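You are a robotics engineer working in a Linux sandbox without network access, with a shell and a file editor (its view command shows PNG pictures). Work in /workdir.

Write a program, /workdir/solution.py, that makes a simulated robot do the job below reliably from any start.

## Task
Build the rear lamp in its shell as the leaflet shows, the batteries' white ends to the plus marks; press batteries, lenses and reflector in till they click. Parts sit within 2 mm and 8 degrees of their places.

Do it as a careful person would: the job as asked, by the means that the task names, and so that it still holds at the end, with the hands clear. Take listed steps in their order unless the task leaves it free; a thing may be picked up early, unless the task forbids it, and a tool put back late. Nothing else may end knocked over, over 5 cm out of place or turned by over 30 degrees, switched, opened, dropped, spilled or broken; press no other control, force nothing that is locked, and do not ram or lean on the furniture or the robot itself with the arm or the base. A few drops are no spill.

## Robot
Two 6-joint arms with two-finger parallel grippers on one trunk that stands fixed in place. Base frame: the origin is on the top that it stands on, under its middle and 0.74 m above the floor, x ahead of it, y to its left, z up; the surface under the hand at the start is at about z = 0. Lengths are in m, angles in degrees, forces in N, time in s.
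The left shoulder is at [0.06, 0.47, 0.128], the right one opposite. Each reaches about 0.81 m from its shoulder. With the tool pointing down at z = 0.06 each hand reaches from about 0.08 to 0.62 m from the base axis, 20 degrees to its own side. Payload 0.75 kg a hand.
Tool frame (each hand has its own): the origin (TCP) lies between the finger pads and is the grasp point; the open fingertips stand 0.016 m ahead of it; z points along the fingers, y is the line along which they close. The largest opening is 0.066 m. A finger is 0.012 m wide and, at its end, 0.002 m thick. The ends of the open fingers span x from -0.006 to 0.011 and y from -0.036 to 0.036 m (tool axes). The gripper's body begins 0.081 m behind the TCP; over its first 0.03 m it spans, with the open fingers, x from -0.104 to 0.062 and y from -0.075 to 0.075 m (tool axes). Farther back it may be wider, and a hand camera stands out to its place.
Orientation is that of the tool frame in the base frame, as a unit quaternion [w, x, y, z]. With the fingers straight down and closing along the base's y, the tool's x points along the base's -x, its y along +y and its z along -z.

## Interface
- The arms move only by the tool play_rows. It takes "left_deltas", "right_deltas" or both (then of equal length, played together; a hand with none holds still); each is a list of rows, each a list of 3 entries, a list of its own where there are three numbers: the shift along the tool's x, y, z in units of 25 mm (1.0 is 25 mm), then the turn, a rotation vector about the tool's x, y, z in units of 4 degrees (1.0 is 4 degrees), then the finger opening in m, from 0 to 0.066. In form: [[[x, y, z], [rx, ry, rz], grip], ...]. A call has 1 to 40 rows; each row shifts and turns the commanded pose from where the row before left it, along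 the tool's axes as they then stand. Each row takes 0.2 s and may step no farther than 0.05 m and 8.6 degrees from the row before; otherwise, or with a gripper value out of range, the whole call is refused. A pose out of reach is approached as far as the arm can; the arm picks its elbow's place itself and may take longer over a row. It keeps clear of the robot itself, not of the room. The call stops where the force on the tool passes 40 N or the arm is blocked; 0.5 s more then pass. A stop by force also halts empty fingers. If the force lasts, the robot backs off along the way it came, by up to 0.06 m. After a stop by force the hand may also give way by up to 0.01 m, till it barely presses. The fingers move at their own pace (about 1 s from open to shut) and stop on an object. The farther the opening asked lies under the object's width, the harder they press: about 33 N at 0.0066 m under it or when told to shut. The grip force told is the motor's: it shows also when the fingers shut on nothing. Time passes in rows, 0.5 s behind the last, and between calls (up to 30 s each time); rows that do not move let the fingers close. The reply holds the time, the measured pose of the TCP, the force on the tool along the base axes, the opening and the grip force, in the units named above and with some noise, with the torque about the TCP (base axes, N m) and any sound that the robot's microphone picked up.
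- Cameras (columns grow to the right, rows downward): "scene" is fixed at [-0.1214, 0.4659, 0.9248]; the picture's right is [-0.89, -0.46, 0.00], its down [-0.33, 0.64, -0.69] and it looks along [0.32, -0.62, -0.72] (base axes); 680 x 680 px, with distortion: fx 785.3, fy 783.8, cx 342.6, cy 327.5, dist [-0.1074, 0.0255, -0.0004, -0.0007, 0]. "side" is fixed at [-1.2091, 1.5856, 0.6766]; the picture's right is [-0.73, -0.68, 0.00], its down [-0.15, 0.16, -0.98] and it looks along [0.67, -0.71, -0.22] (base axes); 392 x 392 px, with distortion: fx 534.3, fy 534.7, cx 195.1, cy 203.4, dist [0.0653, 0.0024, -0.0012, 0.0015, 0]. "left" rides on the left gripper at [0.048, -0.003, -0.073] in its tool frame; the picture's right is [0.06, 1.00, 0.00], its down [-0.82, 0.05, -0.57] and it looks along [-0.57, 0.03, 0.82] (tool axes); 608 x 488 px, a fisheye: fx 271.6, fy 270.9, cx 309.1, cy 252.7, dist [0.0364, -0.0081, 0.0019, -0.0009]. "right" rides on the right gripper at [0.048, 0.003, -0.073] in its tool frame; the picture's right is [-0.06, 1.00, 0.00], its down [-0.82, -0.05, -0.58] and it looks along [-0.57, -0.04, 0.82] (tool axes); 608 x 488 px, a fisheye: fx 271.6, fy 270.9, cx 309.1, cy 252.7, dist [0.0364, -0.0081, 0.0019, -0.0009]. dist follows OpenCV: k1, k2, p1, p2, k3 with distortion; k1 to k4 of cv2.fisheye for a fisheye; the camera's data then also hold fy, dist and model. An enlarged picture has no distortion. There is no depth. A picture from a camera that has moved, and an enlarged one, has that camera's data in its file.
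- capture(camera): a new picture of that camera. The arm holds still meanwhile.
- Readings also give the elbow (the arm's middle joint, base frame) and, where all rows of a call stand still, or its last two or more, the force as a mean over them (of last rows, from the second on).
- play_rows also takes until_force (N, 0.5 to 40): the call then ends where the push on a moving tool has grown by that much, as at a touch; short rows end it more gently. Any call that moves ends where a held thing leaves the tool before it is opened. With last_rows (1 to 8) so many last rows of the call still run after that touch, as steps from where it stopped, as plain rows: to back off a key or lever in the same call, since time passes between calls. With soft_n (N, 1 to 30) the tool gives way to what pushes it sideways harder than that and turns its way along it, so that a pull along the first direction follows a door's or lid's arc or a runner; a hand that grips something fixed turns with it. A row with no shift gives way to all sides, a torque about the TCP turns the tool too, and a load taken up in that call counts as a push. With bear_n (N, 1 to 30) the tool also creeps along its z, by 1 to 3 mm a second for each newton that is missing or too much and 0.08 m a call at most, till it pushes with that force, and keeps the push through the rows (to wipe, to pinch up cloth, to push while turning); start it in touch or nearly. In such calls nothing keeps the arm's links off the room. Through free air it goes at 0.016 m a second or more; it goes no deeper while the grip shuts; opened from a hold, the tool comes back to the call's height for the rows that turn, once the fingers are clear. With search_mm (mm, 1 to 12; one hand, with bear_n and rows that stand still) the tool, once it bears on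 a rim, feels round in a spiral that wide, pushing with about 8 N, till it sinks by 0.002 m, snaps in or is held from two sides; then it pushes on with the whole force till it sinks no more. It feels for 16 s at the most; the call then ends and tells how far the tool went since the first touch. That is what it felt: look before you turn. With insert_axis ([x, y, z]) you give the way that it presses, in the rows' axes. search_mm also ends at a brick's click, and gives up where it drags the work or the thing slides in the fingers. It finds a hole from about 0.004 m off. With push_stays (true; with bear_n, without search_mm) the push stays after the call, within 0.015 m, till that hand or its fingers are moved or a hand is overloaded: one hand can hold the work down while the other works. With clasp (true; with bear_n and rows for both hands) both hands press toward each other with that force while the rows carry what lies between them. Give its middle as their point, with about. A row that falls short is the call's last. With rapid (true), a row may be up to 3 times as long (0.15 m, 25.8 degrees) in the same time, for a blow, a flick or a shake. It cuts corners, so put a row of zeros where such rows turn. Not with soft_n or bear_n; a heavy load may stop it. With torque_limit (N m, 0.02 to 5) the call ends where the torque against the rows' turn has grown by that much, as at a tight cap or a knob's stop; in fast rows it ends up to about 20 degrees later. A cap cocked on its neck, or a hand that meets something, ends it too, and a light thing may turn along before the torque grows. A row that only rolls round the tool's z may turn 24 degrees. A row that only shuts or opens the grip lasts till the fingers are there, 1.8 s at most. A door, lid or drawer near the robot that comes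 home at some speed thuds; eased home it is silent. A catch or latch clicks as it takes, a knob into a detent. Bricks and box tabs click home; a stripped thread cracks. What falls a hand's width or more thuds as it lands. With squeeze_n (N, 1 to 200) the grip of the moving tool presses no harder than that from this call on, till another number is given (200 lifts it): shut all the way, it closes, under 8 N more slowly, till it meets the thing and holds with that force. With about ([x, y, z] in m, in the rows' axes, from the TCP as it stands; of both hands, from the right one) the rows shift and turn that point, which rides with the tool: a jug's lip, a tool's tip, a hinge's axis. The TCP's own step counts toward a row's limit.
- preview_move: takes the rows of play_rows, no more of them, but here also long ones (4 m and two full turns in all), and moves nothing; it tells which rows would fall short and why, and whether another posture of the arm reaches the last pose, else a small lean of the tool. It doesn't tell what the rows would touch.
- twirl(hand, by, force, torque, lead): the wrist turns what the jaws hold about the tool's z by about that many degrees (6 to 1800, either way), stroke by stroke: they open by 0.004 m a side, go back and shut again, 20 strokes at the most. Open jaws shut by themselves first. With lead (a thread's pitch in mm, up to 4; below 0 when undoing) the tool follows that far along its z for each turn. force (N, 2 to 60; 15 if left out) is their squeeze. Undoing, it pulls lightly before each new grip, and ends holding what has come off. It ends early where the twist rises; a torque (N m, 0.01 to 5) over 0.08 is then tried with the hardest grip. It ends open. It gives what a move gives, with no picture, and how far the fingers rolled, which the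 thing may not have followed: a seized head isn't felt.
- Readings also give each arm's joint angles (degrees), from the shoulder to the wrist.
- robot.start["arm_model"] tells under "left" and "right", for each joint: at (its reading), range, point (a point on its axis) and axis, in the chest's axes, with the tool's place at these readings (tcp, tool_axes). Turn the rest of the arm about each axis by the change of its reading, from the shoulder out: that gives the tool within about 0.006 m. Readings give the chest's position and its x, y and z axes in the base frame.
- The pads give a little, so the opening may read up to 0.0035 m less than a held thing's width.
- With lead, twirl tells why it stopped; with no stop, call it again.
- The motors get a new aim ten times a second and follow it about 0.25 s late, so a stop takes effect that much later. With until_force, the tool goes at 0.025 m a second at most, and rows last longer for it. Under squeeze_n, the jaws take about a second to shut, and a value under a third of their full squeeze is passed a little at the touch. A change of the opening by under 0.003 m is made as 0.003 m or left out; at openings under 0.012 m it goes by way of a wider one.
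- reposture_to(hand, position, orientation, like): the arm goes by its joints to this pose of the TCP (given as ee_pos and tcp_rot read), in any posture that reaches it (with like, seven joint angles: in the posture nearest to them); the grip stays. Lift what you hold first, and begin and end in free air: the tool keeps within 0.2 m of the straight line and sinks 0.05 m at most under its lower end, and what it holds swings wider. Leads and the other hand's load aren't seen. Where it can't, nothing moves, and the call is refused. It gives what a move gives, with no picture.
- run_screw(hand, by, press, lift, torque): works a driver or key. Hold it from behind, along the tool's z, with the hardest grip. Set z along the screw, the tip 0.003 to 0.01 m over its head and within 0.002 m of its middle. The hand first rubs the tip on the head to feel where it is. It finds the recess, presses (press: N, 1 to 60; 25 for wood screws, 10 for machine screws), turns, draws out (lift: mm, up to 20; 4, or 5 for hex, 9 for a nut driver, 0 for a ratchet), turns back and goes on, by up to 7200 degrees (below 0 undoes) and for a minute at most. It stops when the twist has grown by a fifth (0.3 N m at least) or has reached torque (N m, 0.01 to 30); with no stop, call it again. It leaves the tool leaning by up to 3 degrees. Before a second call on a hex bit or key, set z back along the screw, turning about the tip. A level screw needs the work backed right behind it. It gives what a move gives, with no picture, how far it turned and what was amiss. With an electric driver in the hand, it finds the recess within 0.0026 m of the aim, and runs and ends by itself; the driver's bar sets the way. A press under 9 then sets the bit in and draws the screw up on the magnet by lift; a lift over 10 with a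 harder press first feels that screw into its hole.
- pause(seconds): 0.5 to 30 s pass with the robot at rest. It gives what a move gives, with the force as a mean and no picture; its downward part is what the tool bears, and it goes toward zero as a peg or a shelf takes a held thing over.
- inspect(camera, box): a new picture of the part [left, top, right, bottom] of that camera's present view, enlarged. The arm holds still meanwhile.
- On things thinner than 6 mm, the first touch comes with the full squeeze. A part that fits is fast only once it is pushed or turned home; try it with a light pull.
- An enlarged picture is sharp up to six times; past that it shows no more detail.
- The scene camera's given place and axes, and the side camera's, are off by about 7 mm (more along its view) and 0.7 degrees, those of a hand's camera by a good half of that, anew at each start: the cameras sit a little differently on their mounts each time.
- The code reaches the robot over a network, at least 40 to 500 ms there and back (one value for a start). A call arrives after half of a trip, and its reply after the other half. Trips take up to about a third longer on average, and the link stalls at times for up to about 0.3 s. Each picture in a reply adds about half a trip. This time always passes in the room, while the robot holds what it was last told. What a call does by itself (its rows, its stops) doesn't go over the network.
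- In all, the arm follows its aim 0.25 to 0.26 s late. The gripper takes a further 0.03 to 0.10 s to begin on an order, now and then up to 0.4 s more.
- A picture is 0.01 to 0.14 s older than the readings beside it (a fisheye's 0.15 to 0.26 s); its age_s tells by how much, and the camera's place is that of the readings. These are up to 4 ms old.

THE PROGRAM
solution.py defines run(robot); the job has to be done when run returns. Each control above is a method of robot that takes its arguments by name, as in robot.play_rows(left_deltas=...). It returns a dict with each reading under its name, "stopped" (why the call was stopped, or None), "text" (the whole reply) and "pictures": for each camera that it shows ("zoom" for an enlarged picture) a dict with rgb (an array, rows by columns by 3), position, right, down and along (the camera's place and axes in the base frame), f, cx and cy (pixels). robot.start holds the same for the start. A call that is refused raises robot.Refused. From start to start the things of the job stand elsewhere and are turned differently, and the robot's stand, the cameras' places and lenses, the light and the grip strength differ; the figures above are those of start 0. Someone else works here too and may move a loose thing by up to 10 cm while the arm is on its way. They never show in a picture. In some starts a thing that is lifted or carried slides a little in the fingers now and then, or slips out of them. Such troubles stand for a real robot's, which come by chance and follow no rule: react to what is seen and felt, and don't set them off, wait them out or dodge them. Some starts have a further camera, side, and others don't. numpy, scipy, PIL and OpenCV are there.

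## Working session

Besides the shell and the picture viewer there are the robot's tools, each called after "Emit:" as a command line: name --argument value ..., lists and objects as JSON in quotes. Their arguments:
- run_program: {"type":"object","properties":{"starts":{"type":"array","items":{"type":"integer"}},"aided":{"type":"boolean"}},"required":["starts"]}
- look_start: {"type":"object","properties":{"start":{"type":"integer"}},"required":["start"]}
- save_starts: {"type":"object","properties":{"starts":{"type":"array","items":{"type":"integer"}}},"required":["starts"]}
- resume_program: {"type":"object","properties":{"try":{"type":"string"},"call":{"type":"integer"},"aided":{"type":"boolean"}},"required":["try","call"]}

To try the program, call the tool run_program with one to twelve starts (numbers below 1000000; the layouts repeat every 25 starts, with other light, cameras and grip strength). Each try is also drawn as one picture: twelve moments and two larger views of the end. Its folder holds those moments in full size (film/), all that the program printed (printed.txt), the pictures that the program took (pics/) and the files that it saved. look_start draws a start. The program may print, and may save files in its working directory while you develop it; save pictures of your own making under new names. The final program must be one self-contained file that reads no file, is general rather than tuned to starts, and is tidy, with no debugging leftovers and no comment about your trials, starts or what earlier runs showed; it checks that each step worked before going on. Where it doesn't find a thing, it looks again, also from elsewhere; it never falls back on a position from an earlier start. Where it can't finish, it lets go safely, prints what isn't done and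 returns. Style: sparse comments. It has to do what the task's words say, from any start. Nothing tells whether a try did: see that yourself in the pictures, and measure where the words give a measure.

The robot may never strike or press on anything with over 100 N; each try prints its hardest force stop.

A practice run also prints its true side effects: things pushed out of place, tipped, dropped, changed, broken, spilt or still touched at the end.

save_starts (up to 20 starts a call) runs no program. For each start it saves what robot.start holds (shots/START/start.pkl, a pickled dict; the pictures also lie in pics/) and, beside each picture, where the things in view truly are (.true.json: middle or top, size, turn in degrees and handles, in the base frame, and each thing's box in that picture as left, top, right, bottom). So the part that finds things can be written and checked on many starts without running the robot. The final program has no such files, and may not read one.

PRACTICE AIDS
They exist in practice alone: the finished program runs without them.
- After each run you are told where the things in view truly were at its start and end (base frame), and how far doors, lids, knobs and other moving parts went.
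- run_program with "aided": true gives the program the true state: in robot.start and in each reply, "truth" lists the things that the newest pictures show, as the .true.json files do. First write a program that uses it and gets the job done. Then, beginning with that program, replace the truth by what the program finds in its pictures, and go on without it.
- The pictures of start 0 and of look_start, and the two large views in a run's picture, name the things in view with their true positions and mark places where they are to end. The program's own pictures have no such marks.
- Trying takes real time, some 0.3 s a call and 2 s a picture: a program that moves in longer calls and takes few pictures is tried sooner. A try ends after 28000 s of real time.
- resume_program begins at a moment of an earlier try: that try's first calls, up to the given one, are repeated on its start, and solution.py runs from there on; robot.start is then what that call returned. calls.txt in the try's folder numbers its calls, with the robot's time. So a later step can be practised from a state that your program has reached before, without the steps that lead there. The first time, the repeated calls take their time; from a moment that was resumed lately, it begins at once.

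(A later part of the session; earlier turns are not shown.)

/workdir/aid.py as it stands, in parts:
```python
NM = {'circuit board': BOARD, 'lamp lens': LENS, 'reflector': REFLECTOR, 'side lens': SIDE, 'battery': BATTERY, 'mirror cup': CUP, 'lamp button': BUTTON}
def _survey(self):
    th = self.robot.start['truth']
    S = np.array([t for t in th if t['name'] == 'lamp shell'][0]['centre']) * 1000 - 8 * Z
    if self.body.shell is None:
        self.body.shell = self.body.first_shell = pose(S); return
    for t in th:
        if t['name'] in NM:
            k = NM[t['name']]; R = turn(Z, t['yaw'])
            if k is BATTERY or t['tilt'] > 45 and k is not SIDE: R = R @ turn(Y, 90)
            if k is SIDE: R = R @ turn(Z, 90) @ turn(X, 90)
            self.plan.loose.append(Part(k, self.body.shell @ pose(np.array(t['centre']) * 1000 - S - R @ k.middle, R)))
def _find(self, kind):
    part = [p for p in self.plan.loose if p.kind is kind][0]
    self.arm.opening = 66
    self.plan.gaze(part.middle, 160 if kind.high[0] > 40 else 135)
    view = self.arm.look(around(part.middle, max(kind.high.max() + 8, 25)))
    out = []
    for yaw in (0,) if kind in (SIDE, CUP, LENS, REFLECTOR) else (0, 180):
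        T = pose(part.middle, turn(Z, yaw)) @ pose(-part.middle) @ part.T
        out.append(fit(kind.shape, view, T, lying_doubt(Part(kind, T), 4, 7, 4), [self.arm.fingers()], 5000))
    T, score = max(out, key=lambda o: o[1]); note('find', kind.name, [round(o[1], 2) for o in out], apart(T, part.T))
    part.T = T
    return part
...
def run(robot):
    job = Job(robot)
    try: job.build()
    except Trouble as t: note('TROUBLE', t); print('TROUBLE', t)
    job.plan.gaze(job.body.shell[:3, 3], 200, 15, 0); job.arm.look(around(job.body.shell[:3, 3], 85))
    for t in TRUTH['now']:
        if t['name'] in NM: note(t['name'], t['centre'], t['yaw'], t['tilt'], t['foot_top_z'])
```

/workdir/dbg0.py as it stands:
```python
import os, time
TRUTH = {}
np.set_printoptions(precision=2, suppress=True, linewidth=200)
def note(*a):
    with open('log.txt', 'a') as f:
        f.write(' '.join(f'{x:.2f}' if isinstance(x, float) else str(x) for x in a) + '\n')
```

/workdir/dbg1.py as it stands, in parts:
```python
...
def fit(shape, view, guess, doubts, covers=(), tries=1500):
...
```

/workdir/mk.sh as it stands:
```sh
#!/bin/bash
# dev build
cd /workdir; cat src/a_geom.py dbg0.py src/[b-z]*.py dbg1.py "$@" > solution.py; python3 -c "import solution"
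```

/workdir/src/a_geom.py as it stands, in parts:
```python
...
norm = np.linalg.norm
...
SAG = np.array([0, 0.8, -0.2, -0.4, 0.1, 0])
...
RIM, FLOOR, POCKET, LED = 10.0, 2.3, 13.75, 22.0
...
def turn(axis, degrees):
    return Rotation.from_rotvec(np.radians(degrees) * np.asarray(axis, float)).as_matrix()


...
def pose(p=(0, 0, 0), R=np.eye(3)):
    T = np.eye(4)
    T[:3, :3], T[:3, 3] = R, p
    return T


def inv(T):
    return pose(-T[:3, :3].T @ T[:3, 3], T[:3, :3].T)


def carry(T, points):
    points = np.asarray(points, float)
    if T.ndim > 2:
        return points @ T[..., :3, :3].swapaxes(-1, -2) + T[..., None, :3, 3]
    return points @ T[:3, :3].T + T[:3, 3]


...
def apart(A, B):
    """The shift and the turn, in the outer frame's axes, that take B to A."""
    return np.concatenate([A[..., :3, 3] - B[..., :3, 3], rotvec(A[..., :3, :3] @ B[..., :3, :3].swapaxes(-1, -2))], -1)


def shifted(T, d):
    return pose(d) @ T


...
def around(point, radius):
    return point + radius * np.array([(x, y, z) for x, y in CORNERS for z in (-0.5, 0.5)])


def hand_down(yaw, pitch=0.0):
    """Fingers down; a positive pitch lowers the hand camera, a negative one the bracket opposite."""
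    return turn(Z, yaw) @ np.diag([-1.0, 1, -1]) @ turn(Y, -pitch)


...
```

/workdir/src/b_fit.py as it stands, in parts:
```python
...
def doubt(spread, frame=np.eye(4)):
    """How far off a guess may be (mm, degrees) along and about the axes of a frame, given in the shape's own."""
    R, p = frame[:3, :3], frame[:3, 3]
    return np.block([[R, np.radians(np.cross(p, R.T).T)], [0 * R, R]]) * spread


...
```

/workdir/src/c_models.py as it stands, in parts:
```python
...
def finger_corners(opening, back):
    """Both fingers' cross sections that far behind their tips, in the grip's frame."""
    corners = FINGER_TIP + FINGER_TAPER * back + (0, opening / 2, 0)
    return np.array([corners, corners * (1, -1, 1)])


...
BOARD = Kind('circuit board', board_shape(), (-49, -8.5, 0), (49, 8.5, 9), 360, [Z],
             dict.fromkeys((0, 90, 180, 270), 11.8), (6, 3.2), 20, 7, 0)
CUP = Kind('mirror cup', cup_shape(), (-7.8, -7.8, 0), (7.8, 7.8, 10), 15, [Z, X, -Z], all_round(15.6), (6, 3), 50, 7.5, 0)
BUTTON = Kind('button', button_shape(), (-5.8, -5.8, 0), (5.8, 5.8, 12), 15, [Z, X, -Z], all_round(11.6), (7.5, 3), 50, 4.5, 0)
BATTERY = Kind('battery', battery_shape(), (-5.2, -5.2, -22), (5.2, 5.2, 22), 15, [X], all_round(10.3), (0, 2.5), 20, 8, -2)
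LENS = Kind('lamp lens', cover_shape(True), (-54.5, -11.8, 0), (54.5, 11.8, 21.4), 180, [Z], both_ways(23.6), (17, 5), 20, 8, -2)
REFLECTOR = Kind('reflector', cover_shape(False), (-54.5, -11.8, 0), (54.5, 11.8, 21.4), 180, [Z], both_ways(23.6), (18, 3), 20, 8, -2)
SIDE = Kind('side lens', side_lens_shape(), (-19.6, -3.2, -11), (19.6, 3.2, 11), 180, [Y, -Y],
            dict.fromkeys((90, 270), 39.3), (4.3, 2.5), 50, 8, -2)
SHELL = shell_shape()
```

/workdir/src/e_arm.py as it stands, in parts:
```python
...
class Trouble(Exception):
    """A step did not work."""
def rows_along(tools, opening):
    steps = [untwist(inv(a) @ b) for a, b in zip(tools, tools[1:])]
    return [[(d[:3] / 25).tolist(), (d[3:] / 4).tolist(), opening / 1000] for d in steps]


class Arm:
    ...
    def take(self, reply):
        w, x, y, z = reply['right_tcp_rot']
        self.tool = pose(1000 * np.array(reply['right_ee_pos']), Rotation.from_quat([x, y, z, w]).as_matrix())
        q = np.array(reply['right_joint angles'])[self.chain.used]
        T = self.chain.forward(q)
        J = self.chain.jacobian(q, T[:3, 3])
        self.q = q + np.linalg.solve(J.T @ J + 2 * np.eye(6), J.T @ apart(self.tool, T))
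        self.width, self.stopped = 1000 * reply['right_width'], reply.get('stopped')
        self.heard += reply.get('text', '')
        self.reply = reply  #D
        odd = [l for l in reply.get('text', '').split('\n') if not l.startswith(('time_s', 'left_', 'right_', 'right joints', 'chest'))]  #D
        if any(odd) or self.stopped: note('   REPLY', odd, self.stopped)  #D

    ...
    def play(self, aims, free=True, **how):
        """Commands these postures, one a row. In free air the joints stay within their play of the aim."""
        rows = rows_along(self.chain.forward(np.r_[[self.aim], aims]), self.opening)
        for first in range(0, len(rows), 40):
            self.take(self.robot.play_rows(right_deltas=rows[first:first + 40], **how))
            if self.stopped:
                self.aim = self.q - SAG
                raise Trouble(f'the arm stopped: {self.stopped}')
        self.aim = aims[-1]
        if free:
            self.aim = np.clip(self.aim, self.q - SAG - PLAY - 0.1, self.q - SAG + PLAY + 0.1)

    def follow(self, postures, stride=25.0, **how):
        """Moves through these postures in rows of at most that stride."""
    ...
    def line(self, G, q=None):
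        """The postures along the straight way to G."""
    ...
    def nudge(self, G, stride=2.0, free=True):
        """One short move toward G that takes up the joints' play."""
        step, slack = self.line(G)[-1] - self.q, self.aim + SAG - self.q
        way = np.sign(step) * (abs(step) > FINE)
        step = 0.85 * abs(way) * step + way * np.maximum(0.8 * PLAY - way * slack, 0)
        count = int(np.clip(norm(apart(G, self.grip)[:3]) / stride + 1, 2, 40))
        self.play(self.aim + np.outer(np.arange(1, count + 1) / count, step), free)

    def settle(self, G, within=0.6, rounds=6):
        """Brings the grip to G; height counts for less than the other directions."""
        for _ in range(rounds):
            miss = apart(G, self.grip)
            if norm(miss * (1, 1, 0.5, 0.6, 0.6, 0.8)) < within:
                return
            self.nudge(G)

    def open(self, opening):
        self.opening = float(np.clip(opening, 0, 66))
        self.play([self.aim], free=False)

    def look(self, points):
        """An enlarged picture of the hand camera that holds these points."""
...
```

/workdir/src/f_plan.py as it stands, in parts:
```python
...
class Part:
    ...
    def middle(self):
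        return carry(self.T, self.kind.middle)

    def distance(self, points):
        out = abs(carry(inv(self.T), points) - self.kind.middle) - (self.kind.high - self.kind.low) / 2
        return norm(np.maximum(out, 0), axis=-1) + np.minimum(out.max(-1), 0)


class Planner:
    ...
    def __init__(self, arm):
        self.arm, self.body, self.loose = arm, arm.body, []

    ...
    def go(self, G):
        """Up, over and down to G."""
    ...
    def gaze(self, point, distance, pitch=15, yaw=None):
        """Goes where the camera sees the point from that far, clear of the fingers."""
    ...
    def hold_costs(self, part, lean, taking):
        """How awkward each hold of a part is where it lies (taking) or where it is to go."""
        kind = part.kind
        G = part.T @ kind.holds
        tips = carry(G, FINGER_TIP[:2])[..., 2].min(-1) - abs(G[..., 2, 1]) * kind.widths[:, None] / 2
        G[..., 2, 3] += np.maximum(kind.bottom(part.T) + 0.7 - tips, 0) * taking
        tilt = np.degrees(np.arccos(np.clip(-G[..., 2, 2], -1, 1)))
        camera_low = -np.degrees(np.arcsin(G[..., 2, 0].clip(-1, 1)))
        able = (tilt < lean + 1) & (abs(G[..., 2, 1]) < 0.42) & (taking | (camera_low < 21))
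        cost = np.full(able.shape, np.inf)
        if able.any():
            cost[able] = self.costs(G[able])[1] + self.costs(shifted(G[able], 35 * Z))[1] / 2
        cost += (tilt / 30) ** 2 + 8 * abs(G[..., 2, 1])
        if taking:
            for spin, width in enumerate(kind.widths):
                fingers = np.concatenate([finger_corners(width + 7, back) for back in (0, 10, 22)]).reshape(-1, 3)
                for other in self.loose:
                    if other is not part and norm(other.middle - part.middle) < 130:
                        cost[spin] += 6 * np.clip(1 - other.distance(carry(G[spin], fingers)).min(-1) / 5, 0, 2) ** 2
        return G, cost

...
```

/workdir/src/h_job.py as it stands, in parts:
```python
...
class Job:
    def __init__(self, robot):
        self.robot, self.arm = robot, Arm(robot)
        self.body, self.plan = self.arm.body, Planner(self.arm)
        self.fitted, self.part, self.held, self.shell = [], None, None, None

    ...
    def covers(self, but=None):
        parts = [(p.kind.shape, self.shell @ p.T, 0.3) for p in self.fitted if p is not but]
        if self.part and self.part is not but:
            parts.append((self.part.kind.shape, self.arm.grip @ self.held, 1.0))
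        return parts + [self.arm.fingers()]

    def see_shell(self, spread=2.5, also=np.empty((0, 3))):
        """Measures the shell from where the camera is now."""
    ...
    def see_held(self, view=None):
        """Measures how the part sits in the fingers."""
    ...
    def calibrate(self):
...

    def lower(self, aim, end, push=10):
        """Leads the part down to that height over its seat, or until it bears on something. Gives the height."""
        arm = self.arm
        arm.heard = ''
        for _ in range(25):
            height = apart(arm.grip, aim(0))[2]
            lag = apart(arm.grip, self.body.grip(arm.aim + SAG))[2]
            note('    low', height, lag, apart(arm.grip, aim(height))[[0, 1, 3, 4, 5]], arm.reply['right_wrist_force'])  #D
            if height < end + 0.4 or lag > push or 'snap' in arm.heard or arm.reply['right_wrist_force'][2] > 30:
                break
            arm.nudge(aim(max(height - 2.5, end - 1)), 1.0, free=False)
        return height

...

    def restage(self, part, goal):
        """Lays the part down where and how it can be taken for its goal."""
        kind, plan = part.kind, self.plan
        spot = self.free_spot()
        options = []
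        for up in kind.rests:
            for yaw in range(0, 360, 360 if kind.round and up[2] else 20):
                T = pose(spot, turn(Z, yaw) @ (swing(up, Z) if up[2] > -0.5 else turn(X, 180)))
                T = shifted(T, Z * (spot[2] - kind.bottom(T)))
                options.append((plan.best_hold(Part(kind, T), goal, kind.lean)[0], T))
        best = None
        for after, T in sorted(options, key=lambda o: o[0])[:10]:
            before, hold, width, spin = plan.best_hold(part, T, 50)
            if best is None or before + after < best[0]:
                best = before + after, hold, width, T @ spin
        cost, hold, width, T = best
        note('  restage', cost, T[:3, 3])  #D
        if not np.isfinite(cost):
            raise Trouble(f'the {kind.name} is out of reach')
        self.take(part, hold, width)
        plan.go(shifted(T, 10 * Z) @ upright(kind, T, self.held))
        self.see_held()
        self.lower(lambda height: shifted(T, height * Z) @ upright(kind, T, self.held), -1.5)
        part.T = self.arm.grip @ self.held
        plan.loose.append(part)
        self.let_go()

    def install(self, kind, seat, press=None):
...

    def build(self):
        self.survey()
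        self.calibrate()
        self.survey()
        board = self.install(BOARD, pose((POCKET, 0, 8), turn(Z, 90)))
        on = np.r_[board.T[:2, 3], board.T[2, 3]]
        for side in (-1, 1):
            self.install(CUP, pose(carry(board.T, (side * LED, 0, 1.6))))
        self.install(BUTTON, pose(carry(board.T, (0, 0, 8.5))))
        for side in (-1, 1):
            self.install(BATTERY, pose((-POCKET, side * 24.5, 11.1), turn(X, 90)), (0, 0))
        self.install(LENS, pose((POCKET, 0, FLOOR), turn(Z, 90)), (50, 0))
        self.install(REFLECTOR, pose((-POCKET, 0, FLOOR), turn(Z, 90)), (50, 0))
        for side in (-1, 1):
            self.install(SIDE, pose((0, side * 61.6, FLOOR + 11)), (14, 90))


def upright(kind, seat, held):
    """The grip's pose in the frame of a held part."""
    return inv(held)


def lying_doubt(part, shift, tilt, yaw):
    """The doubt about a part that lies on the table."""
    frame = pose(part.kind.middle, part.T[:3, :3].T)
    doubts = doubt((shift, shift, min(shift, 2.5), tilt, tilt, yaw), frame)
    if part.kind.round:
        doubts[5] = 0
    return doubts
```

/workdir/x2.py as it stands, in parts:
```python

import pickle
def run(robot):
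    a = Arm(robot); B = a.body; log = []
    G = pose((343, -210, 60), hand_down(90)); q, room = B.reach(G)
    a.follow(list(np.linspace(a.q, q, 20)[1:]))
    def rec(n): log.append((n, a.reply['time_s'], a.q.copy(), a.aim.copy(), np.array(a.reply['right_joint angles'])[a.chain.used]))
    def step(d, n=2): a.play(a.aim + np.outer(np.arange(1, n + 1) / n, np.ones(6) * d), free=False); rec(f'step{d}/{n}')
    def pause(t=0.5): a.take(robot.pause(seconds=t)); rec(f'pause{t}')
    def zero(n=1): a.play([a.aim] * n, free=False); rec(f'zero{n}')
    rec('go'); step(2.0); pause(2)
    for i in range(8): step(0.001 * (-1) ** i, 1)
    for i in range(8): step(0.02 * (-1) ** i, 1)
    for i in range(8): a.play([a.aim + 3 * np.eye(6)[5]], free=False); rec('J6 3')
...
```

View /workdir/v/a.png

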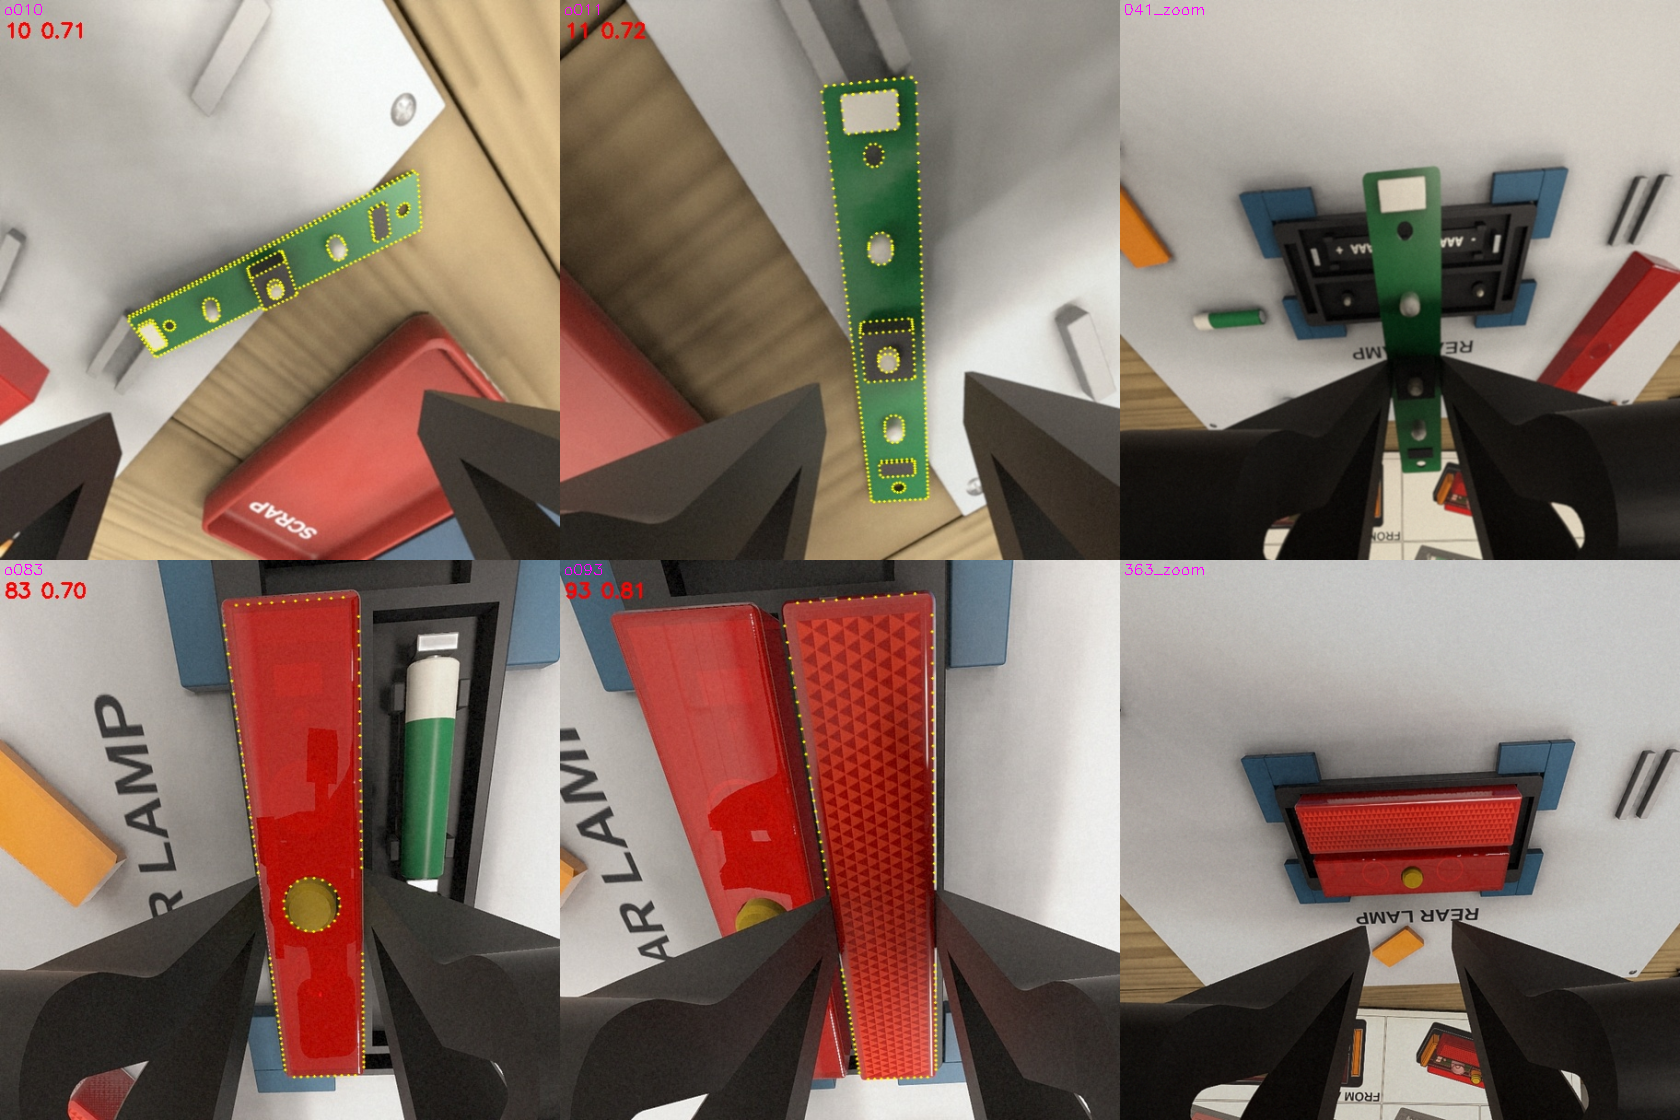

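```bash
cd /workdir; python3 - <<'E'
p='src/e_arm.py'; s=open(p).read()
s=s.replace("""        self.heard += reply""","""        self.force = np.array(reply['right_wrist_force'])
        self.heard += reply""")
s=s.replace("np.r_[[self.aim], aims]), self.opening)","np.r_[[self.aim], aims, [aims[-1]] * 2]), self.opening)")
s=s.replace("""        self.aim = aims[-1]
""","""        self.aim = aims[-1]
        KIN.append(np.r_[self.q, self.aim, self.force, self.reply['right_ft_torque'], free])  #D
""")
s=s.replace("""    def open(self, opening):""","""    def relax(self):
        \"\"\"Takes the load off the joints.\"\"\"
        self.play(np.linspace(self.aim, self.q - SAG, 4)[1:], free=False)

    def open(self, opening):""")
s=s.replace("""        self.play([self.aim], free=False)
""","""        self.play([self.aim], free=False)
""")
s+='''

def park_left(robot):
    """Takes the left hand out of the work space."""
    w, x, y, z = robot.start['left_tcp_rot']
    R, here = Rotation.from_quat([x, y, z, w]).as_matrix(), 1000 * np.array(robot.start['left_ee_pos'])
    if here[1] < 350:
        there = np.array([min(here[0], 320), 420, max(here[2], 230)])
        tools = [pose(p, R) for p in np.linspace(here, there, int(norm(there - here) / 25) + 2)]
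        robot.play_rows(left_deltas=rows_along(tools, 66))
'''
open(p,'w').write(s)

p='src/f_plan.py'; s=open(p).read()
s=s.replace("self.arm, self.body, self.loose = arm, arm.body, []","self.arm, self.body, self.loose, self.fitted = arm, arm.body, [], []")
s=s.replace("""        if taking:
            for spin, width in enumerate(kind.widths):
                fingers = np.concatenate([finger_corners(width + 7, back) for back in (0, 10, 22)]).reshape(-1, 3)
                for other in self.loose:
                    if other is not part and norm(other.middle - part.middle) < 130:
                        cost[spin] += 6 * np.clip(1 - other.distance(carry(G[spin], fingers)).min(-1) / 5, 0, 2) ** 2
""","""        others = self.loose + self.fitted if taking or lean > 20 else []
        for other in others:
            if other is not part and other.kind is not BOARD or other in self.loose and other is not part:
                if norm(other.middle - part.middle) < 130:
                    room = 2 if other in self.fitted else 5
                    for spin, width in enumerate(kind.widths):
                        fingers = np.concatenate([finger_corners(width + 6, back) for back in (0, 7, 14, 22)]).reshape(-1, 3)
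                        cost[spin] += 6 * np.clip(1 - other.distance(carry(G[spin], fingers)).min(-1) / room, 0, 2) ** 2
""")
open(p,'w').write(s)

p='src/c_models.py'; s=open(p).read()
s=s.replace("(6, 3.2), 20, 7, 0)","(6, 2), 20, 7, 0)").replace("(18, 3), 20, 8, -2)","(18, 3), 20, 8, 3)")
open(p,'w').write(s)

p='src/h_job.py'; s=open(p).read()
a=s.index("    def lower(self"); b=s.index("    def restage(")
s=s[:a]+'''    def lower(self, goal, end, push):
        """Leads the grip down to that height over the goal, pushing no harder than that. Gives the height reached."""
        arm, patience = self.arm, 3 if push < 10 else 0
        for _ in range(25):
            height, firm = apart(arm.grip, goal)[2], arm.force[2] > push
            note('    low', height, apart(arm.grip, goal)[[0, 1, 3, 4, 5]], arm.force)  #D
            patience -= firm
            if height < end + 0.4 or patience < 0 or 'snap' in arm.heard:
                break
            arm.nudge(shifted(goal, Z * (height if firm else max(height - 2.5, end - 1))), 1.0, free=False)
        return height

    def let_go(self):
        arm = self.arm
        arm.relax()
        arm.open(self.part.kind.widths[0] + (2 if self.part.kind is REFLECTOR else 4.5))
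        self.part, out = None, arm.grip @ pose(-7 * Z)
        arm.follow(arm.line(out), 3)
        arm.opening += 8
        arm.follow(arm.line(shifted(out, 16 * Z)), 6)

    def insert(self, seat):
        arm, part, kind = self.arm, self.part, self.part.kind
        self.plan.go(shifted(self.body.shell @ seat, (kind.entry + 14) * Z) @ inv(self.held))
        arm.heard = ''
        for attempt in range(6):
            self.see_shell()
            self.see_held()
            goal = self.shell @ seat @ inv(self.held)
            if attempt == 0:
                arm.settle(shifted(goal, (kind.entry + 7) * Z), 1.5)
                continue
            for _ in range(4):
                self.lower(goal, kind.entry + 1, 7)
                if norm(apart(arm.grip, goal)[:2]) < 0.9:
                    break
                arm.settle(shifted(goal, (kind.entry + 5) * Z), 1.0, 2)
            if self.lower(goal, max(kind.lower, 1), 7) < max(kind.entry - 3.5, kind.lower + 0.5):
                break
            arm.relax()
            arm.follow(arm.line(shifted(goal, (kind.entry + 6) * Z)), 3)
        else:
            raise Trouble(f'the {kind.name} does not go in')
        goal = shifted(arm.grip, -Z * apart(arm.grip, goal)[2])
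        self.lower(goal, kind.lower - 2 * (kind.lower < 0), 28 if kind.lower < 0 else 6.9)
        self.snapped = 'snap' in arm.heard
        self.let_go()
        part.T = self.body.shell @ seat
        self.plan.fitted.append(part)

    def see_fitted(self, part, seat):
        self.plan.gaze(carry(self.body.shell, seat[:3, 3]), 150, 15, 0)
        view = self.see_shell()
        kind = part.kind
        if kind.high[0] < 40:
            view = self.arm.look(around(carry(self.shell @ seat, kind.middle), kind.high.max() + 8))
        T, score = fit(kind.shape, view, self.shell @ seat, doubt((1.5, 1.5, 1.5, 3, 3, 3)), self.covers(part) + [(SHELL, self.shell, 0.2)])
        T = inv(self.shell) @ T
        part.T = self.body.shell @ T
        note('  fitted', score, apart(T, seat), T[:3, 3])  #D
        return T

    def press(self, part, opening, yaw):
        arm = self.arm
        top = carry(part.T, part.kind.corners)[:, 2].max()
        G = pose((*part.middle[:2], top), self.body.shell[:3, :3] @ hand_down(yaw))
        arm.opening, arm.heard = opening, ''
        self.plan.go(shifted(G, 10 * Z))
        self.lower(G, -8, 28)
        arm.relax()
        arm.follow(arm.line(shifted(arm.grip, 15 * Z)), 5)

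'''+s[b:]
s=s.replace("""        plan.go(shifted(T, 10 * Z) @ upright(kind, T, self.held))
        self.see_held()
        self.lower(lambda height: shifted(T, height * Z) @ upright(kind, T, self.held), -1.5)
""","""        plan.go(shifted(T, 10 * Z) @ inv(self.held))
        self.see_held()
        self.arm.heard = ''
        self.lower(T @ inv(self.held), -1, 7)
""")
s=s.replace("""def upright(kind, seat, held):
    \"\"\"The grip's pose in the frame of a held part.\"\"\"
    return inv(held)


""","")
s=s.replace("self.fitted, self.part, self.held, self.shell = [], None, None, None","self.part = self.held = self.shell = None")
s=s.replace("self.shell @ p.T, 0.3) for p in self.fitted if","self.shell @ inv(self.body.shell) @ p.T, 0.3) for p in self.plan.fitted if")
a=s.index("    def build(self)"); b=s.index("def lying_doubt")
s=s[:a]+'''    def build(self):
        park_left(self.robot)
        self.survey()
        self.calibrate()
        self.survey()
        board = inv(self.body.shell) @ self.install(BOARD, pose((POCKET, 0, 8), turn(Z, 90))).T
        for side in (-1, 1):
            self.install(CUP, pose(carry(board, (side * LED, 0, 1.6))))
        self.install(BUTTON, pose(carry(board, (0, 0, 8.5))))
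        for side in (-1, 1):
            self.install(BATTERY, pose((-POCKET, side * 24.5, 11.5), turn(X, 90)), (16, 0))
        self.install(LENS, pose((POCKET, 0, 3), turn(Z, 90)), (50, 0))
        self.install(REFLECTOR, pose((-POCKET, 0, 3), turn(Z, 90)), (50, 0))
        for side in (-1, 1):
            self.install(SIDE, pose((0, side * 61.6, 14)), (14, 90))


'''+s[b:]
open(p,'w').write(s)

p='aid.py'; s=open(p).read()
s=s.replace("""    for t in th:
        if t['name'] in NM:
            k""","""    import pickle
    views = []
    for i, x in enumerate((120, 280, 440)):
        for y in (-420, -220, -20)[::(-1) ** i]:
            P = np.array([x, y, 5.0])
            self.plan.gaze(P, 290)
            v = self.arm.look(around(P, 135) * (1, 1, 0))
            views.append(dict(rgb=v.rgb, f=v.f, cx=v.centre[0], cy=v.centre[1], camera=v.camera, grip=self.arm.grip, width=self.arm.width, truth=TRUTH['now']))
    pickle.dump(dict(views=views, shell=self.body.shell, S=S), open('survey.pkl', 'wb'))
    for t in th:
        if t['name'] in NM:
            k""")
s=s.replace("note('find', kind.name, [round(o[1], 2) for o in out]","note('find', kind.name, np.array([o[1] for o in out])")
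s=s.replace("    job.plan.gaze(job.body.shell[:3, 3], 200","    np.save('kin.npy', KIN)\n    job.plan.gaze(job.body.shell[:3, 3], 200")
open(p,'w').write(s)
s=open('dbg0.py').read().replace("TRUTH = {}","TRUTH, KIN = {}, []"); open('dbg0.py','w').write(s)
E
./mk.sh aid.py
```

```text
(no output)
```

Emit:
run_program --starts '[2,0,7,5]' --aided true

```text
start 2: the program ran to its end; ended at 780 s after 493 calls; force stops 0; side effects: none; picture: runs/015_start2/film.png
truly, at the start (base frame, m): circuit board middle [0.082, -0.211, 0.006], turned 137.0 degrees; mirror cup middle [0.443, -0.344, 0.009], turned -110.0 degrees; mirror cup middle [0.283, -0.39, 0.009], turned 85.0 degrees; lamp button middle [0.26, -0.136, 0.01], turned -77.0 degrees; battery middle [0.218, -0.355, 0.014], turned -90.0 degrees; side lens middle [0.254, -0.024, 0.007], turned -104.0 degrees; battery middle [0.373, -0.366, 0.009], turned -92.0 degrees; side lens middle [0.418, -0.226, 0.007], turned 38.0 degrees; lamp lens middle [0.128, -0.045, 0.011], turned 144.0 degrees; reflector middle [0.413, -0.091, 0.015], turned 117.0 degrees; new jockey wheel middle [0.238, 0.355, 0.015], turned -90.0 degrees; cage plate middle [0.44, 0.222, 0.014], turned -90.0 degrees; new jockey wheel middle [0.238, 0.27, 0.015], turned -90.0 degrees; leaflet middle [0.629, 0.25, 0.133], turned -90.0 degrees; thumb nut middle [0.277, 0.188, 0.013], turned -90.0 degrees; lamp shell middle [0.33, -0.21, 0.012], turned -90.0 degrees
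truly, at the end (base frame, m): circuit board middle [0.344, -0.21, 0.018], turned -90.0 degrees; mirror cup middle [0.344, -0.232, 0.019], turned -150.0 degrees; mirror cup middle [0.344, -0.188, 0.019], turned 45.0 degrees; lamp button middle [0.344, -0.21, 0.027], turned -60.0 degrees; battery middle [0.317, -0.234, 0.016], turned -90.0 degrees; side lens middle [0.331, -0.271, 0.018], turned -90.0 degrees; battery middle [0.317, -0.185, 0.017], turned -90.0 degrees; side lens middle [0.421, -0.338, 0.007], turned -139.0 degrees; lamp lens middle [0.344, -0.209, 0.018], turned -90.0 degrees; reflector middle [0.317, -0.209, 0.018], turned 90.0 degrees; lamp shell middle [0.331, -0.209, 0.012], turned -90.0 degrees; new jockey wheel middle [0.238, 0.355, 0.015], turned -90.0 degrees; leaflet middle [0.603, -0.259, 0.133], turned -97.0 degrees; cage plate middle [0.44, 0.222, 0.014], turned -90.0 degrees; scrap tray middle [0.295, 0.082, 0.011], turned -90.0 degrees; new jockey wheel middle [0.238, 0.27, 0.015], turned -90.0 degrees
TROUBLE the side lens has gone

start 0: the program ran to its end; ended at 93 s after 50 calls; force stops 0; side effects: lamp board is still touched; picture: runs/015_start0/film.png
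truly, at the start (base frame, m): circuit board middle [0.253, -0.012, 0.013], turned -26.0 degrees; mirror cup middle [0.438, -0.322, 0.009], turned 26.0 degrees; mirror cup middle [0.179, -0.326, 0.005], turned 88.0 degrees; lamp button middle [0.076, -0.182, 0.006], turned -29.0 degrees; battery middle [0.219, -0.313, 0.009], turned -84.0 degrees; side lens middle [0.474, -0.04, 0.006], turned 0.0 degrees; battery middle [0.353, -0.329, 0.009], turned -89.0 degrees; side lens middle [0.297, -0.357, 0.007], turned -84.0 degrees; lamp lens middle [0.385, -0.08, 0.015], turned -17.0 degrees; reflector middle [0.146, -0.24, 0.011], turned -67.0 degrees; new jockey wheel middle [0.238, 0.355, 0.015], turned -90.0 degrees; lamp shell middle [0.33, -0.21, 0.012], turned -90.0 degrees; cage plate middle [0.44, 0.222, 0.014], turned -90.0 degrees; new jockey wheel middle [0.238, 0.27, 0.015], turned -90.0 degrees; leaflet middle [0.629, 0.25, 0.133], turned -90.0 degrees; folded orange t-shirt middle [0.122, -0.713, 0.052], turned -180.0 degrees
truly, at the end (base frame, m): circuit board middle [0.318, -0.21, 0.118], turned -180.0 degrees; mirror cup middle [0.438, -0.322, 0.009], turned 26.0 degrees; mirror cup middle [0.179, -0.326, 0.005], turned 88.0 degrees; lamp button middle [0.076, -0.182, 0.006], turned -29.0 degrees; battery middle [0.219, -0.313, 0.009], turned -84.0 degrees; side lens middle [0.474, -0.04, 0.006], turned 0.0 degrees; battery middle [0.353, -0.329, 0.009], turned -89.0 degrees; side lens middle [0.297, -0.357, 0.007], turned -84.0 degrees; lamp lens middle [0.385, -0.08, 0.015], turned -17.0 degrees; reflector middle [0.146, -0.24, 0.011], turned -67.0 degrees; lamp shell middle [0.33, -0.21, 0.012], turned -90.0 degrees; new jockey wheel middle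 [0.238, 0.355, 0.015], turned -90.0 degrees; leaflet middle [0.619, -0.235, 0.133], turned -94.0 degrees; scrap tray middle [0.295, 0.082, 0.011], turned -90.0 degrees; worn jockey wheel middle [0.47, 0.053, 0.003], turned -90.0 degrees; cage plate middle [0.44, 0.222, 0.014], turned -90.0 degrees
TROUBLE the fingers missed the circuit board

start 7: the program ran to its end; ended at 668 s after 395 calls; force stops 0; side effects: none; picture: runs/015_start7/film.png
truly, at the start (base frame, m): circuit board middle [0.387, -0.064, 0.01], turned -7.0 degrees; mirror cup middle [0.38, -0.106, 0.009], turned 36.0 degrees; mirror cup middle [0.348, -0.389, 0.009], turned 172.0 degrees; lamp button middle [0.398, -0.14, 0.01], turned 58.0 degrees; battery middle [0.218, -0.355, 0.014], turned -90.0 degrees; side lens middle [0.369, -0.333, 0.007], turned 118.0 degrees; battery middle [0.25, -0.243, 0.009], turned -55.0 degrees; side lens middle [0.202, -0.157, 0.007], turned -151.0 degrees; lamp lens middle [0.078, -0.189, 0.011], turned 107.0 degrees; reflector middle [0.44, -0.24, 0.015], turned 52.0 degrees; scrap tray middle [0.295, 0.082, 0.011], turned -90.0 degrees; thumb nut middle [0.277, 0.188, 0.013], turned -90.0 degrees; thumb nut middle [0.222, 0.188, 0.013], turned -90.0 degrees; worn jockey wheel middle [0.47, 0.053, 0.003], turned -90.0 degrees; lamp shell middle [0.33, -0.21, 0.012], turned -90.0 degrees; worn jockey wheel middle [0.47, 0.115, 0.003], turned -90.0 degrees
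truly, at the end (base frame, m): circuit board middle [0.344, -0.21, 0.018], turned -90.0 degrees; mirror cup middle [0.344, -0.232, 0.019], turned -44.0 degrees; mirror cup middle [0.344, -0.188, 0.019], turned 46.0 degrees; lamp button middle [0.344, -0.209, 0.027], turned -150.0 degrees; battery middle [0.316, -0.234, 0.016], turned -90.0 degrees; side lens middle [0.351, -0.36, 0.007], turned -71.0 degrees; battery middle [0.317, -0.185, 0.017], turned -90.0 degrees; side lens middle [0.202, -0.157, 0.007], turned -151.0 degrees; lamp lens middle [0.344, -0.21, 0.019], turned -90.0 degrees; reflector middle [0.316, -0.21, 0.018], turned 90.0 degrees; lamp shell middle [0.33, -0.21, 0.012], turned -90.0 degrees; new jockey wheel middle [0.238, 0.355, 0.015], turned -90.0 degrees; new jockey wheel middle [0.238, 0.27, 0.015], turned -90.0 degrees; leaflet middle [0.633, -0.221, 0.133], turned -89.0 degrees; thumb nut middle [0.277, 0.188, 0.013], turned -90.0 degrees; scrap tray middle [0.295, 0.082, 0.011], turned -90.0 degrees
TROUBLE the side lens has gone

start 5: the program ran to its end; ended at 130 s after 69 calls; force stops 0; side effects: none; picture: runs/015_start5/film.png
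truly, at the start (base frame, m): circuit board middle [0.229, -0.167, 0.01], turned -24.0 degrees; mirror cup middle [0.135, -0.376, 0.005], turned 42.0 degrees; mirror cup middle [0.355, -0.359, 0.009], turned 85.0 degrees; lamp button middle [0.425, -0.157, 0.01], turned 107.0 degrees; battery middle [0.239, -0.281, 0.009], turned -68.0 degrees; side lens middle [0.094, -0.117, 0.003], turned 32.0 degrees; battery middle [0.279, -0.346, 0.009], turned -88.0 degrees; side lens middle [0.4, -0.33, 0.007], turned 157.0 degrees; lamp lens middle [0.373, -0.044, 0.015], turned -53.0 degrees; reflector middle [0.394, -0.442, 0.014], turned 56.0 degrees; new jockey wheel middle [0.238, 0.355, 0.015], turned -90.0 degrees; cage plate middle [0.44, 0.222, 0.014], turned -90.0 degrees; new jockey wheel middle [0.238, 0.27, 0.015], turned -90.0 degrees; leaflet middle [0.629, 0.25, 0.133], turned -90.0 degrees; thumb nut middle [0.277, 0.188, 0.013], turned -90.0 degrees; lamp shell middle [0.33, -0.21, 0.012], turned -90.0 degrees
truly, at the end (base frame, m): circuit board middle [0.343, -0.21, 0.018], turned -90.0 degrees; mirror cup middle [0.135, -0.376, 0.005], turned 42.0 degrees; mirror cup middle [0.355, -0.359, 0.009], turned 85.0 degrees; lamp button middle [0.425, -0.157, 0.01], turned 107.0 degrees; battery middle [0.239, -0.281, 0.009], turned -68.0 degrees; side lens middle [0.094, -0.117, 0.003], turned 32.0 degrees; battery middle [0.279, -0.346, 0.009], turned -88.0 degrees; side lens middle [0.4, -0.33, 0.007], turned 157.0 degrees; lamp lens middle [0.373, -0.044, 0.015], turned -53.0 degrees; reflector middle [0.394, -0.442, 0.014], turned 56.0 degrees; lamp shell middle [0.33, -0.21, 0.012], turned -90.0 degrees; new jockey wheel middle [0.238, 0.355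, 0.015], turned -90.0 degrees; leaflet middle [0.61, -0.261, 0.133], turned -91.0 degrees; cage plate middle [0.44, 0.222, 0.014], turned -90.0 degrees; scrap tray middle [0.295, 0.082, 0.011], turned -90.0 degrees; new jockey wheel middle [0.238, 0.27, 0.015], turned -90.0 degrees
TROUBLE the arm stopped: stopped in row 12 (right hand): the arm was blocked (arm near the robot's body); the commanded pose is now the measured one
```

```bash
cd /workdir; awk '/find reflector/{c++} c>=1' runs/015_start2/log.txt | grep -v -e ' shell ' | cut -c1-130 | head -90; echo; grep -A4 'find circ' runs/015_start0/log.txt| cut -c1-200;  tail -16 runs/015_start5/log.txt | head -6 | cut -c1-150; awk '/find side/{c++} c>=1' runs/015_start7/log.txt | head -4
```

```text
 72 find reflector [0.7] [ 0.74 -0.95 -0.36  1.    1.2   0.83]
 72 reflector [414.84 -99.56  14.77] cost 0.13 tilt 1.80
 73   over 0.77 [-0.55  0.33 -2.6  -0.15  0.45 -0.82]
 73   at [-0.28  0.56 -0.35  0.18 -0.    0.08]
 73   width 23.00 32.60 [-0.18  0.58 -0.16  0.22  0.    0.06]
 74   held 0.84 [-0.03 -0.19 -0.91  0.11  0.65  0.04]
 76   held 0.74 [-0.26  0.   -0.3  -0.04 -0.63  0.02]
 78   held 0.75 [ 0.06  0.04 -0.   -0.05  0.05 -0.04]
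 78     low 15.03 [-0.04 -0.24  0.32 -0.25  0.24] [ 0.7 -0.3  2.3]
 78     low 11.84 [-1.01 -0.7  -0.12  0.12 -0.34] [-0.7 -1.5  0.7]
 78     low 8.64 [-1.76 -0.76 -0.13  0.13 -0.15] [ 0.3 -0.1  3.1]
 78     low 11.84 [-1.59 -0.74 -0.23  0.28 -0.11] [ 1.1  1.5 -4.4]
 78     low 11.82 [ 0.35 -0.65 -0.04 -0.07 -0.21] [-0.7 -0.1  2.3]
 78     low 9.67 [-0.59  1.11  0.11  0.03  0.19] [0.8 1.5 2.8]
 78     low 8.18 [ 0.23 -0.08  0.12  0.02  0.18] [-0.3  0.7  2.1]
 78     low 8.18 [ 0.23 -0.08  0.12  0.02  0.18] [-0.3  0.7  2.1]
 78     low 6.30 [ 0.87 -1.13 -0.25 -0.3   0.42] [0.3 0.6 2. ]
 78     low 4.52 [ 0.35  0.19  0.11 -0.18  0.05] [0.2 0.9 4.1]
 78     low 1.15 [-0.27 -0.26 -0.08  0.04  0.05] [-0.7 -0.6  1.5]
 78     low 1.15 [0. 0. 0. 0. 0.] [-0.7 -0.6  1.5]
 79   fitted 0.91 [-0.61 -0.33  1.52 -0.17 -0.02 -0.01] [-14.36  -0.33   4.52]
 79     low 12.40 [-0.21  1.18  0.17 -0.4   0.08] [1.5 1.9 4.1]
 79     low 8.66 [ 0.55 -0.64 -0.2  -0.05  0.1 ] [-2.  -1.4  1.8]
 79     low 7.32 [ 1.27 -0.49  0.05  0.18 -0.26] [0.9 0.2 2.9]
 79     low 5.20 [ 1.22 -0.77  0.08  0.13  0.06] [-0.2  0.2  3.2]
 79     low 3.04 [ 0.98 -0.83  0.09  0.1   0.05] [0.4 0.3 2.7]
 79     low 1.01 [-0.67  0.36 -0.27 -0.24  0.12] [ 0.9 -0.2  3.6]
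 79     low -0.37 [ 0.22  0.64  0.21 -0.12  0.3 ] [0.6 0.8 3.9]
 79     low -0.58 [ 0.23  0.65  0.23 -0.14  0.3 ] [-1.7 -1.4  9.2]
 79     low -0.89 [ 0.44  0.91  0.3  -0.18  0.24] [-1.3  0.1 13.3]
 79     low -0.89 [ 0.57  1.04  0.29 -0.33  0.15] [-1.4 -1.2 15.5]
 79     low -1.17 [ 0.56  1.15  0.27 -0.28 -0.07] [-3.7 -2.7 16.8]
 79     low -1.36 [ 0.55  1.22  0.24 -0.27 -0.06] [-5.9 -2.8 19. ]
 79     low -1.47 [ 0.67  1.22  0.24 -0.28  0.11] [-3.4 -1.6 22.3]
 79    REPLY ['heard: snap'] None
 79     low -2.36 [ 0.39  1.29  0.21 -0.13  0.17] [-5.  -3.4 23.2]
 80   fitted 0.91 [-0.16 -0.1   0.25 -0.   -0.25  0.04] [-13.91  -0.1    3.25]
 81 find side lens [0.74] [ 1.61  1.46  0.99 -0.12  0.4  -0.47]
 81 side lens [256.83 -29.08   8.81] cost inf tilt 90.11
 81   restage 5.00 [ 349.37 -367.04    6.8 ]
 82   over 0.76 [-0.02 -0.41 -0.65 -0.1  -0.15  0.1 ]
 82   at [-0.69 -0.62 -0.47 -0.11 -0.01 -0.05]
 82   width 38.20 32.60 [-0.58 -0.44  0.24 -0.16  0.01  0.07]
 83   held 0.70 [-0.02  0.05 -0.22 -0.14 -0.1   0.05]
 84   held 0.69 [ 0.04  0.01  0.07  0.17 -0.07  0.04]
 84     low 13.87 [ 1.36  1.58  1.16 -0.46 -0.11] [0.2 0.3 3.2]
 84     low 11.75 [ 0.03 -0.03  0.28 -0.12 -0.45] [-4.1 -0.5  0.4]
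 84     low 9.28 [-0.6  -0.    0.1   0.32 -0.43] [-4.1 -2.1  1.4]
 84     low 8.10 [ 1.    0.67  0.22 -0.39 -0.13] [1.3 0.2 3.5]
 84     low 5.82 [-0.4   0.07  0.09 -0.06  0.25] [-0.2  1.4  2.9]
 84     low 2.83 [-0.15  0.11  0.01  0.09  0.39] [-1.1 -0.1  3.4]
 84     low 0.22 [-0.36 -0.23 -0.24  0.01 -0.14] [-1.5 -0.1  2. ]
 84     low -0.99 [-0.24 -0.05  0.22  0.14 -0.47] [-1.1  0.   5.7]
 85 find side lens [0.81] [-0.37 -1.58 -0.77 -0.42  0.34  0.22]
 85 side lens [ 417.74 -235.01    5.98] cost inf tilt 89.42
 85   restage 4.93 [ 349.37 -367.04    6.8 ]
 86   over 0.79 [-0.27  0.52  0.26  0.1  -0.17 -0.07]
 86   at [ 0.42  0.58  0.42  0.04 -0.16 -0.04]
 86   width 38.20 32.70 [ 0.72  0.72  0.    0.14 -0.26  0.02]
 87   held 0.75 [ 0.44  0.06 -0.24 -0.14  0.32 -0.01]
 88   held 0.69 [ 0.07  0.02 -0.05 -0.32  0.11 -0.15]
 88     low 14.15 [ 1.22  1.24  0.62 -0.62 -0.1 ] [0.9 0.6 2.6]
 88     low 11.18 [ 0.08  0.77  0.08 -0.2  -0.27] [-1.7 -1.4  1.8]
 88     low 8.07 [ 0.02 -0.11 -0.01  0.11  0.37] [1.2 0.6 2.6]
 88     low 6.31 [ 0.89 -0.18  0.08 -0.06  0.25] [0.8 0.6 3. ]
 88     low 4.99 [ 0.94  0.15  0.13 -0.13 -0.18] [-0.3 -0.1  7.4]
 88     low 5.31 [ 0.64 -0.14 -0.13 -0.23 -0.29] [5.7 2.  0. ]
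 88     low 4.72 [ 1.08  0.15  0.01 -0.46 -0.22] [-1.5 -0.3 13.1]
 88     low 4.88 [ 1.61  0.04  0.35 -0.24 -0.1 ] [-5.3 -1.5  8.6]
 88     low 4.89 [ 1.49  0.01  0.31 -0.17 -0.25] [0.6 0.2 8. ]
 89 find side lens [0.46] [ 1.02  0.51  0.15  0.33  0.1  -0.72]
 89 side lens [ 350.18 -366.57    5.97] cost 5.01 tilt 45.57
 90   over 0.47 [-0.32 -0.8  -0.34 -0.63 -0.38 -0.16]
 90   at [ 0.78 -0.39  0.5   0.09 -0.11  0.08]
 90   width 38.20 32.30 [ 0.34 -0.29  0.48  0.12  0.02  0.12]
 91   held 0.45 [-0.01  0.07  0.13 -0.01 -0.2  -0.02]
 93   held 0.84 [ 0.14  0.02 -0.32 -0.09  0.06 -0.09]
 95   held 0.85 [ 0.04  0.02 -0.08 -0.09  0.06 -0.03]
 95     low 16.29 [ 0.13  0.35  0.27 -0.19  0.16] [ 0.9 -1.4  3.2]
 95     low 14.13 [-0.84 -0.66 -0.06  0.04 -0.  ] [-1.6 -0.5  2.8]
 95     low 11.55 [-1.39 -0.72 -0.39  0.26  0.04] [-4.8 -1.7  0.7]
 95     low 9.01 [ 0.6   0.54  0.14 -0.27  0.17] [-3.4 -0.5  1.7]
 95     low 9.01 [ 0.6   0.54  0.14 -0.27  0.17] [-3.4 -0.5  1.7]
 95     low 7.76 [ 0.54 -0.01  0.09 -0.09 -0.22] [ 0.5 -0.7  3. ]
 95     low 7.73 [ 1.06  0.63  0.39 -0.13 -0.37] [-0.5 -2.   9.9]
 95     low 8.84 [-0.75  0.38 -0.14 -0.18  0.15] [ 3.6  1.1 -4.8]
 95     low 8.10 [-0.19  0.47  0.05 -0.44  0.37] [-3.9 -0.1  3.4]
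 95     low 7.99 [-0.05  0.51  0.09 -0.09  0.  ] [-5.8 -0.3  6.4]
 95     low 7.68 [ 0.57  0.55  0.24 -0.14  0.01] [-3.  -1.3  9.1]
 95     low 8.14 [ 0.99 -0.07 -0.09 -0.16 -0.16] [ 1.3  0.9 -3.2]

 10 find circuit board [0.54 0.7 ] [  0.89  -0.46  -2.79  -2.46  16.64 178.77]
 10 circuit board [258.14 -14.01  10.28] cost 1.35 tilt 8.90
 11   over 0.74 [0.04 0.01 0.01 0.05 0.17 0.06]
 11   at [ 0.25  1.07  2.08  0.36 -0.14 -0.08]
 11   width 14.80 33.00 [ 0.16  0.87  1.67  0.29 -0.11 -0.08]
 16     low -0.30 [-0.1  -0.01 -0.02  0.05  0.06] [-1.2 -1.8  3.9]
 17   shell 0.73 [-0.26 -0.21 -0.07  0.16 -0.33  0.  ]
 17   fitted 0.72 [ 0.11 -0.05 -0.44 -0.21 -1.58  0.18] [13.86 -0.05  7.56]
 17    REPLY ['stops so far: 1', "stopped in row 12 (right hand): the arm was blocked (arm near the robot's body); the commanded pose is now the measu
 17 TROUBLE the arm stopped: stopped in row 12 (right hand): the arm was blocked (arm near the robot's body); the commanded pose is now the measured o
 17    REPLY ['stops so far: 1'] None
 81 find side lens [0.69] [-0.52  0.34 -0.28  0.06  0.44 -0.65]
 81 side lens [ 362.92 -327.64    6.83] cost 9.17 tilt 39.80
 81   restage 7.99 [ 344.73 -355.18    7.31]
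 82   over 0.74 [ 0.1   0.   -0.01  0.38 -0.21  0.14]
```

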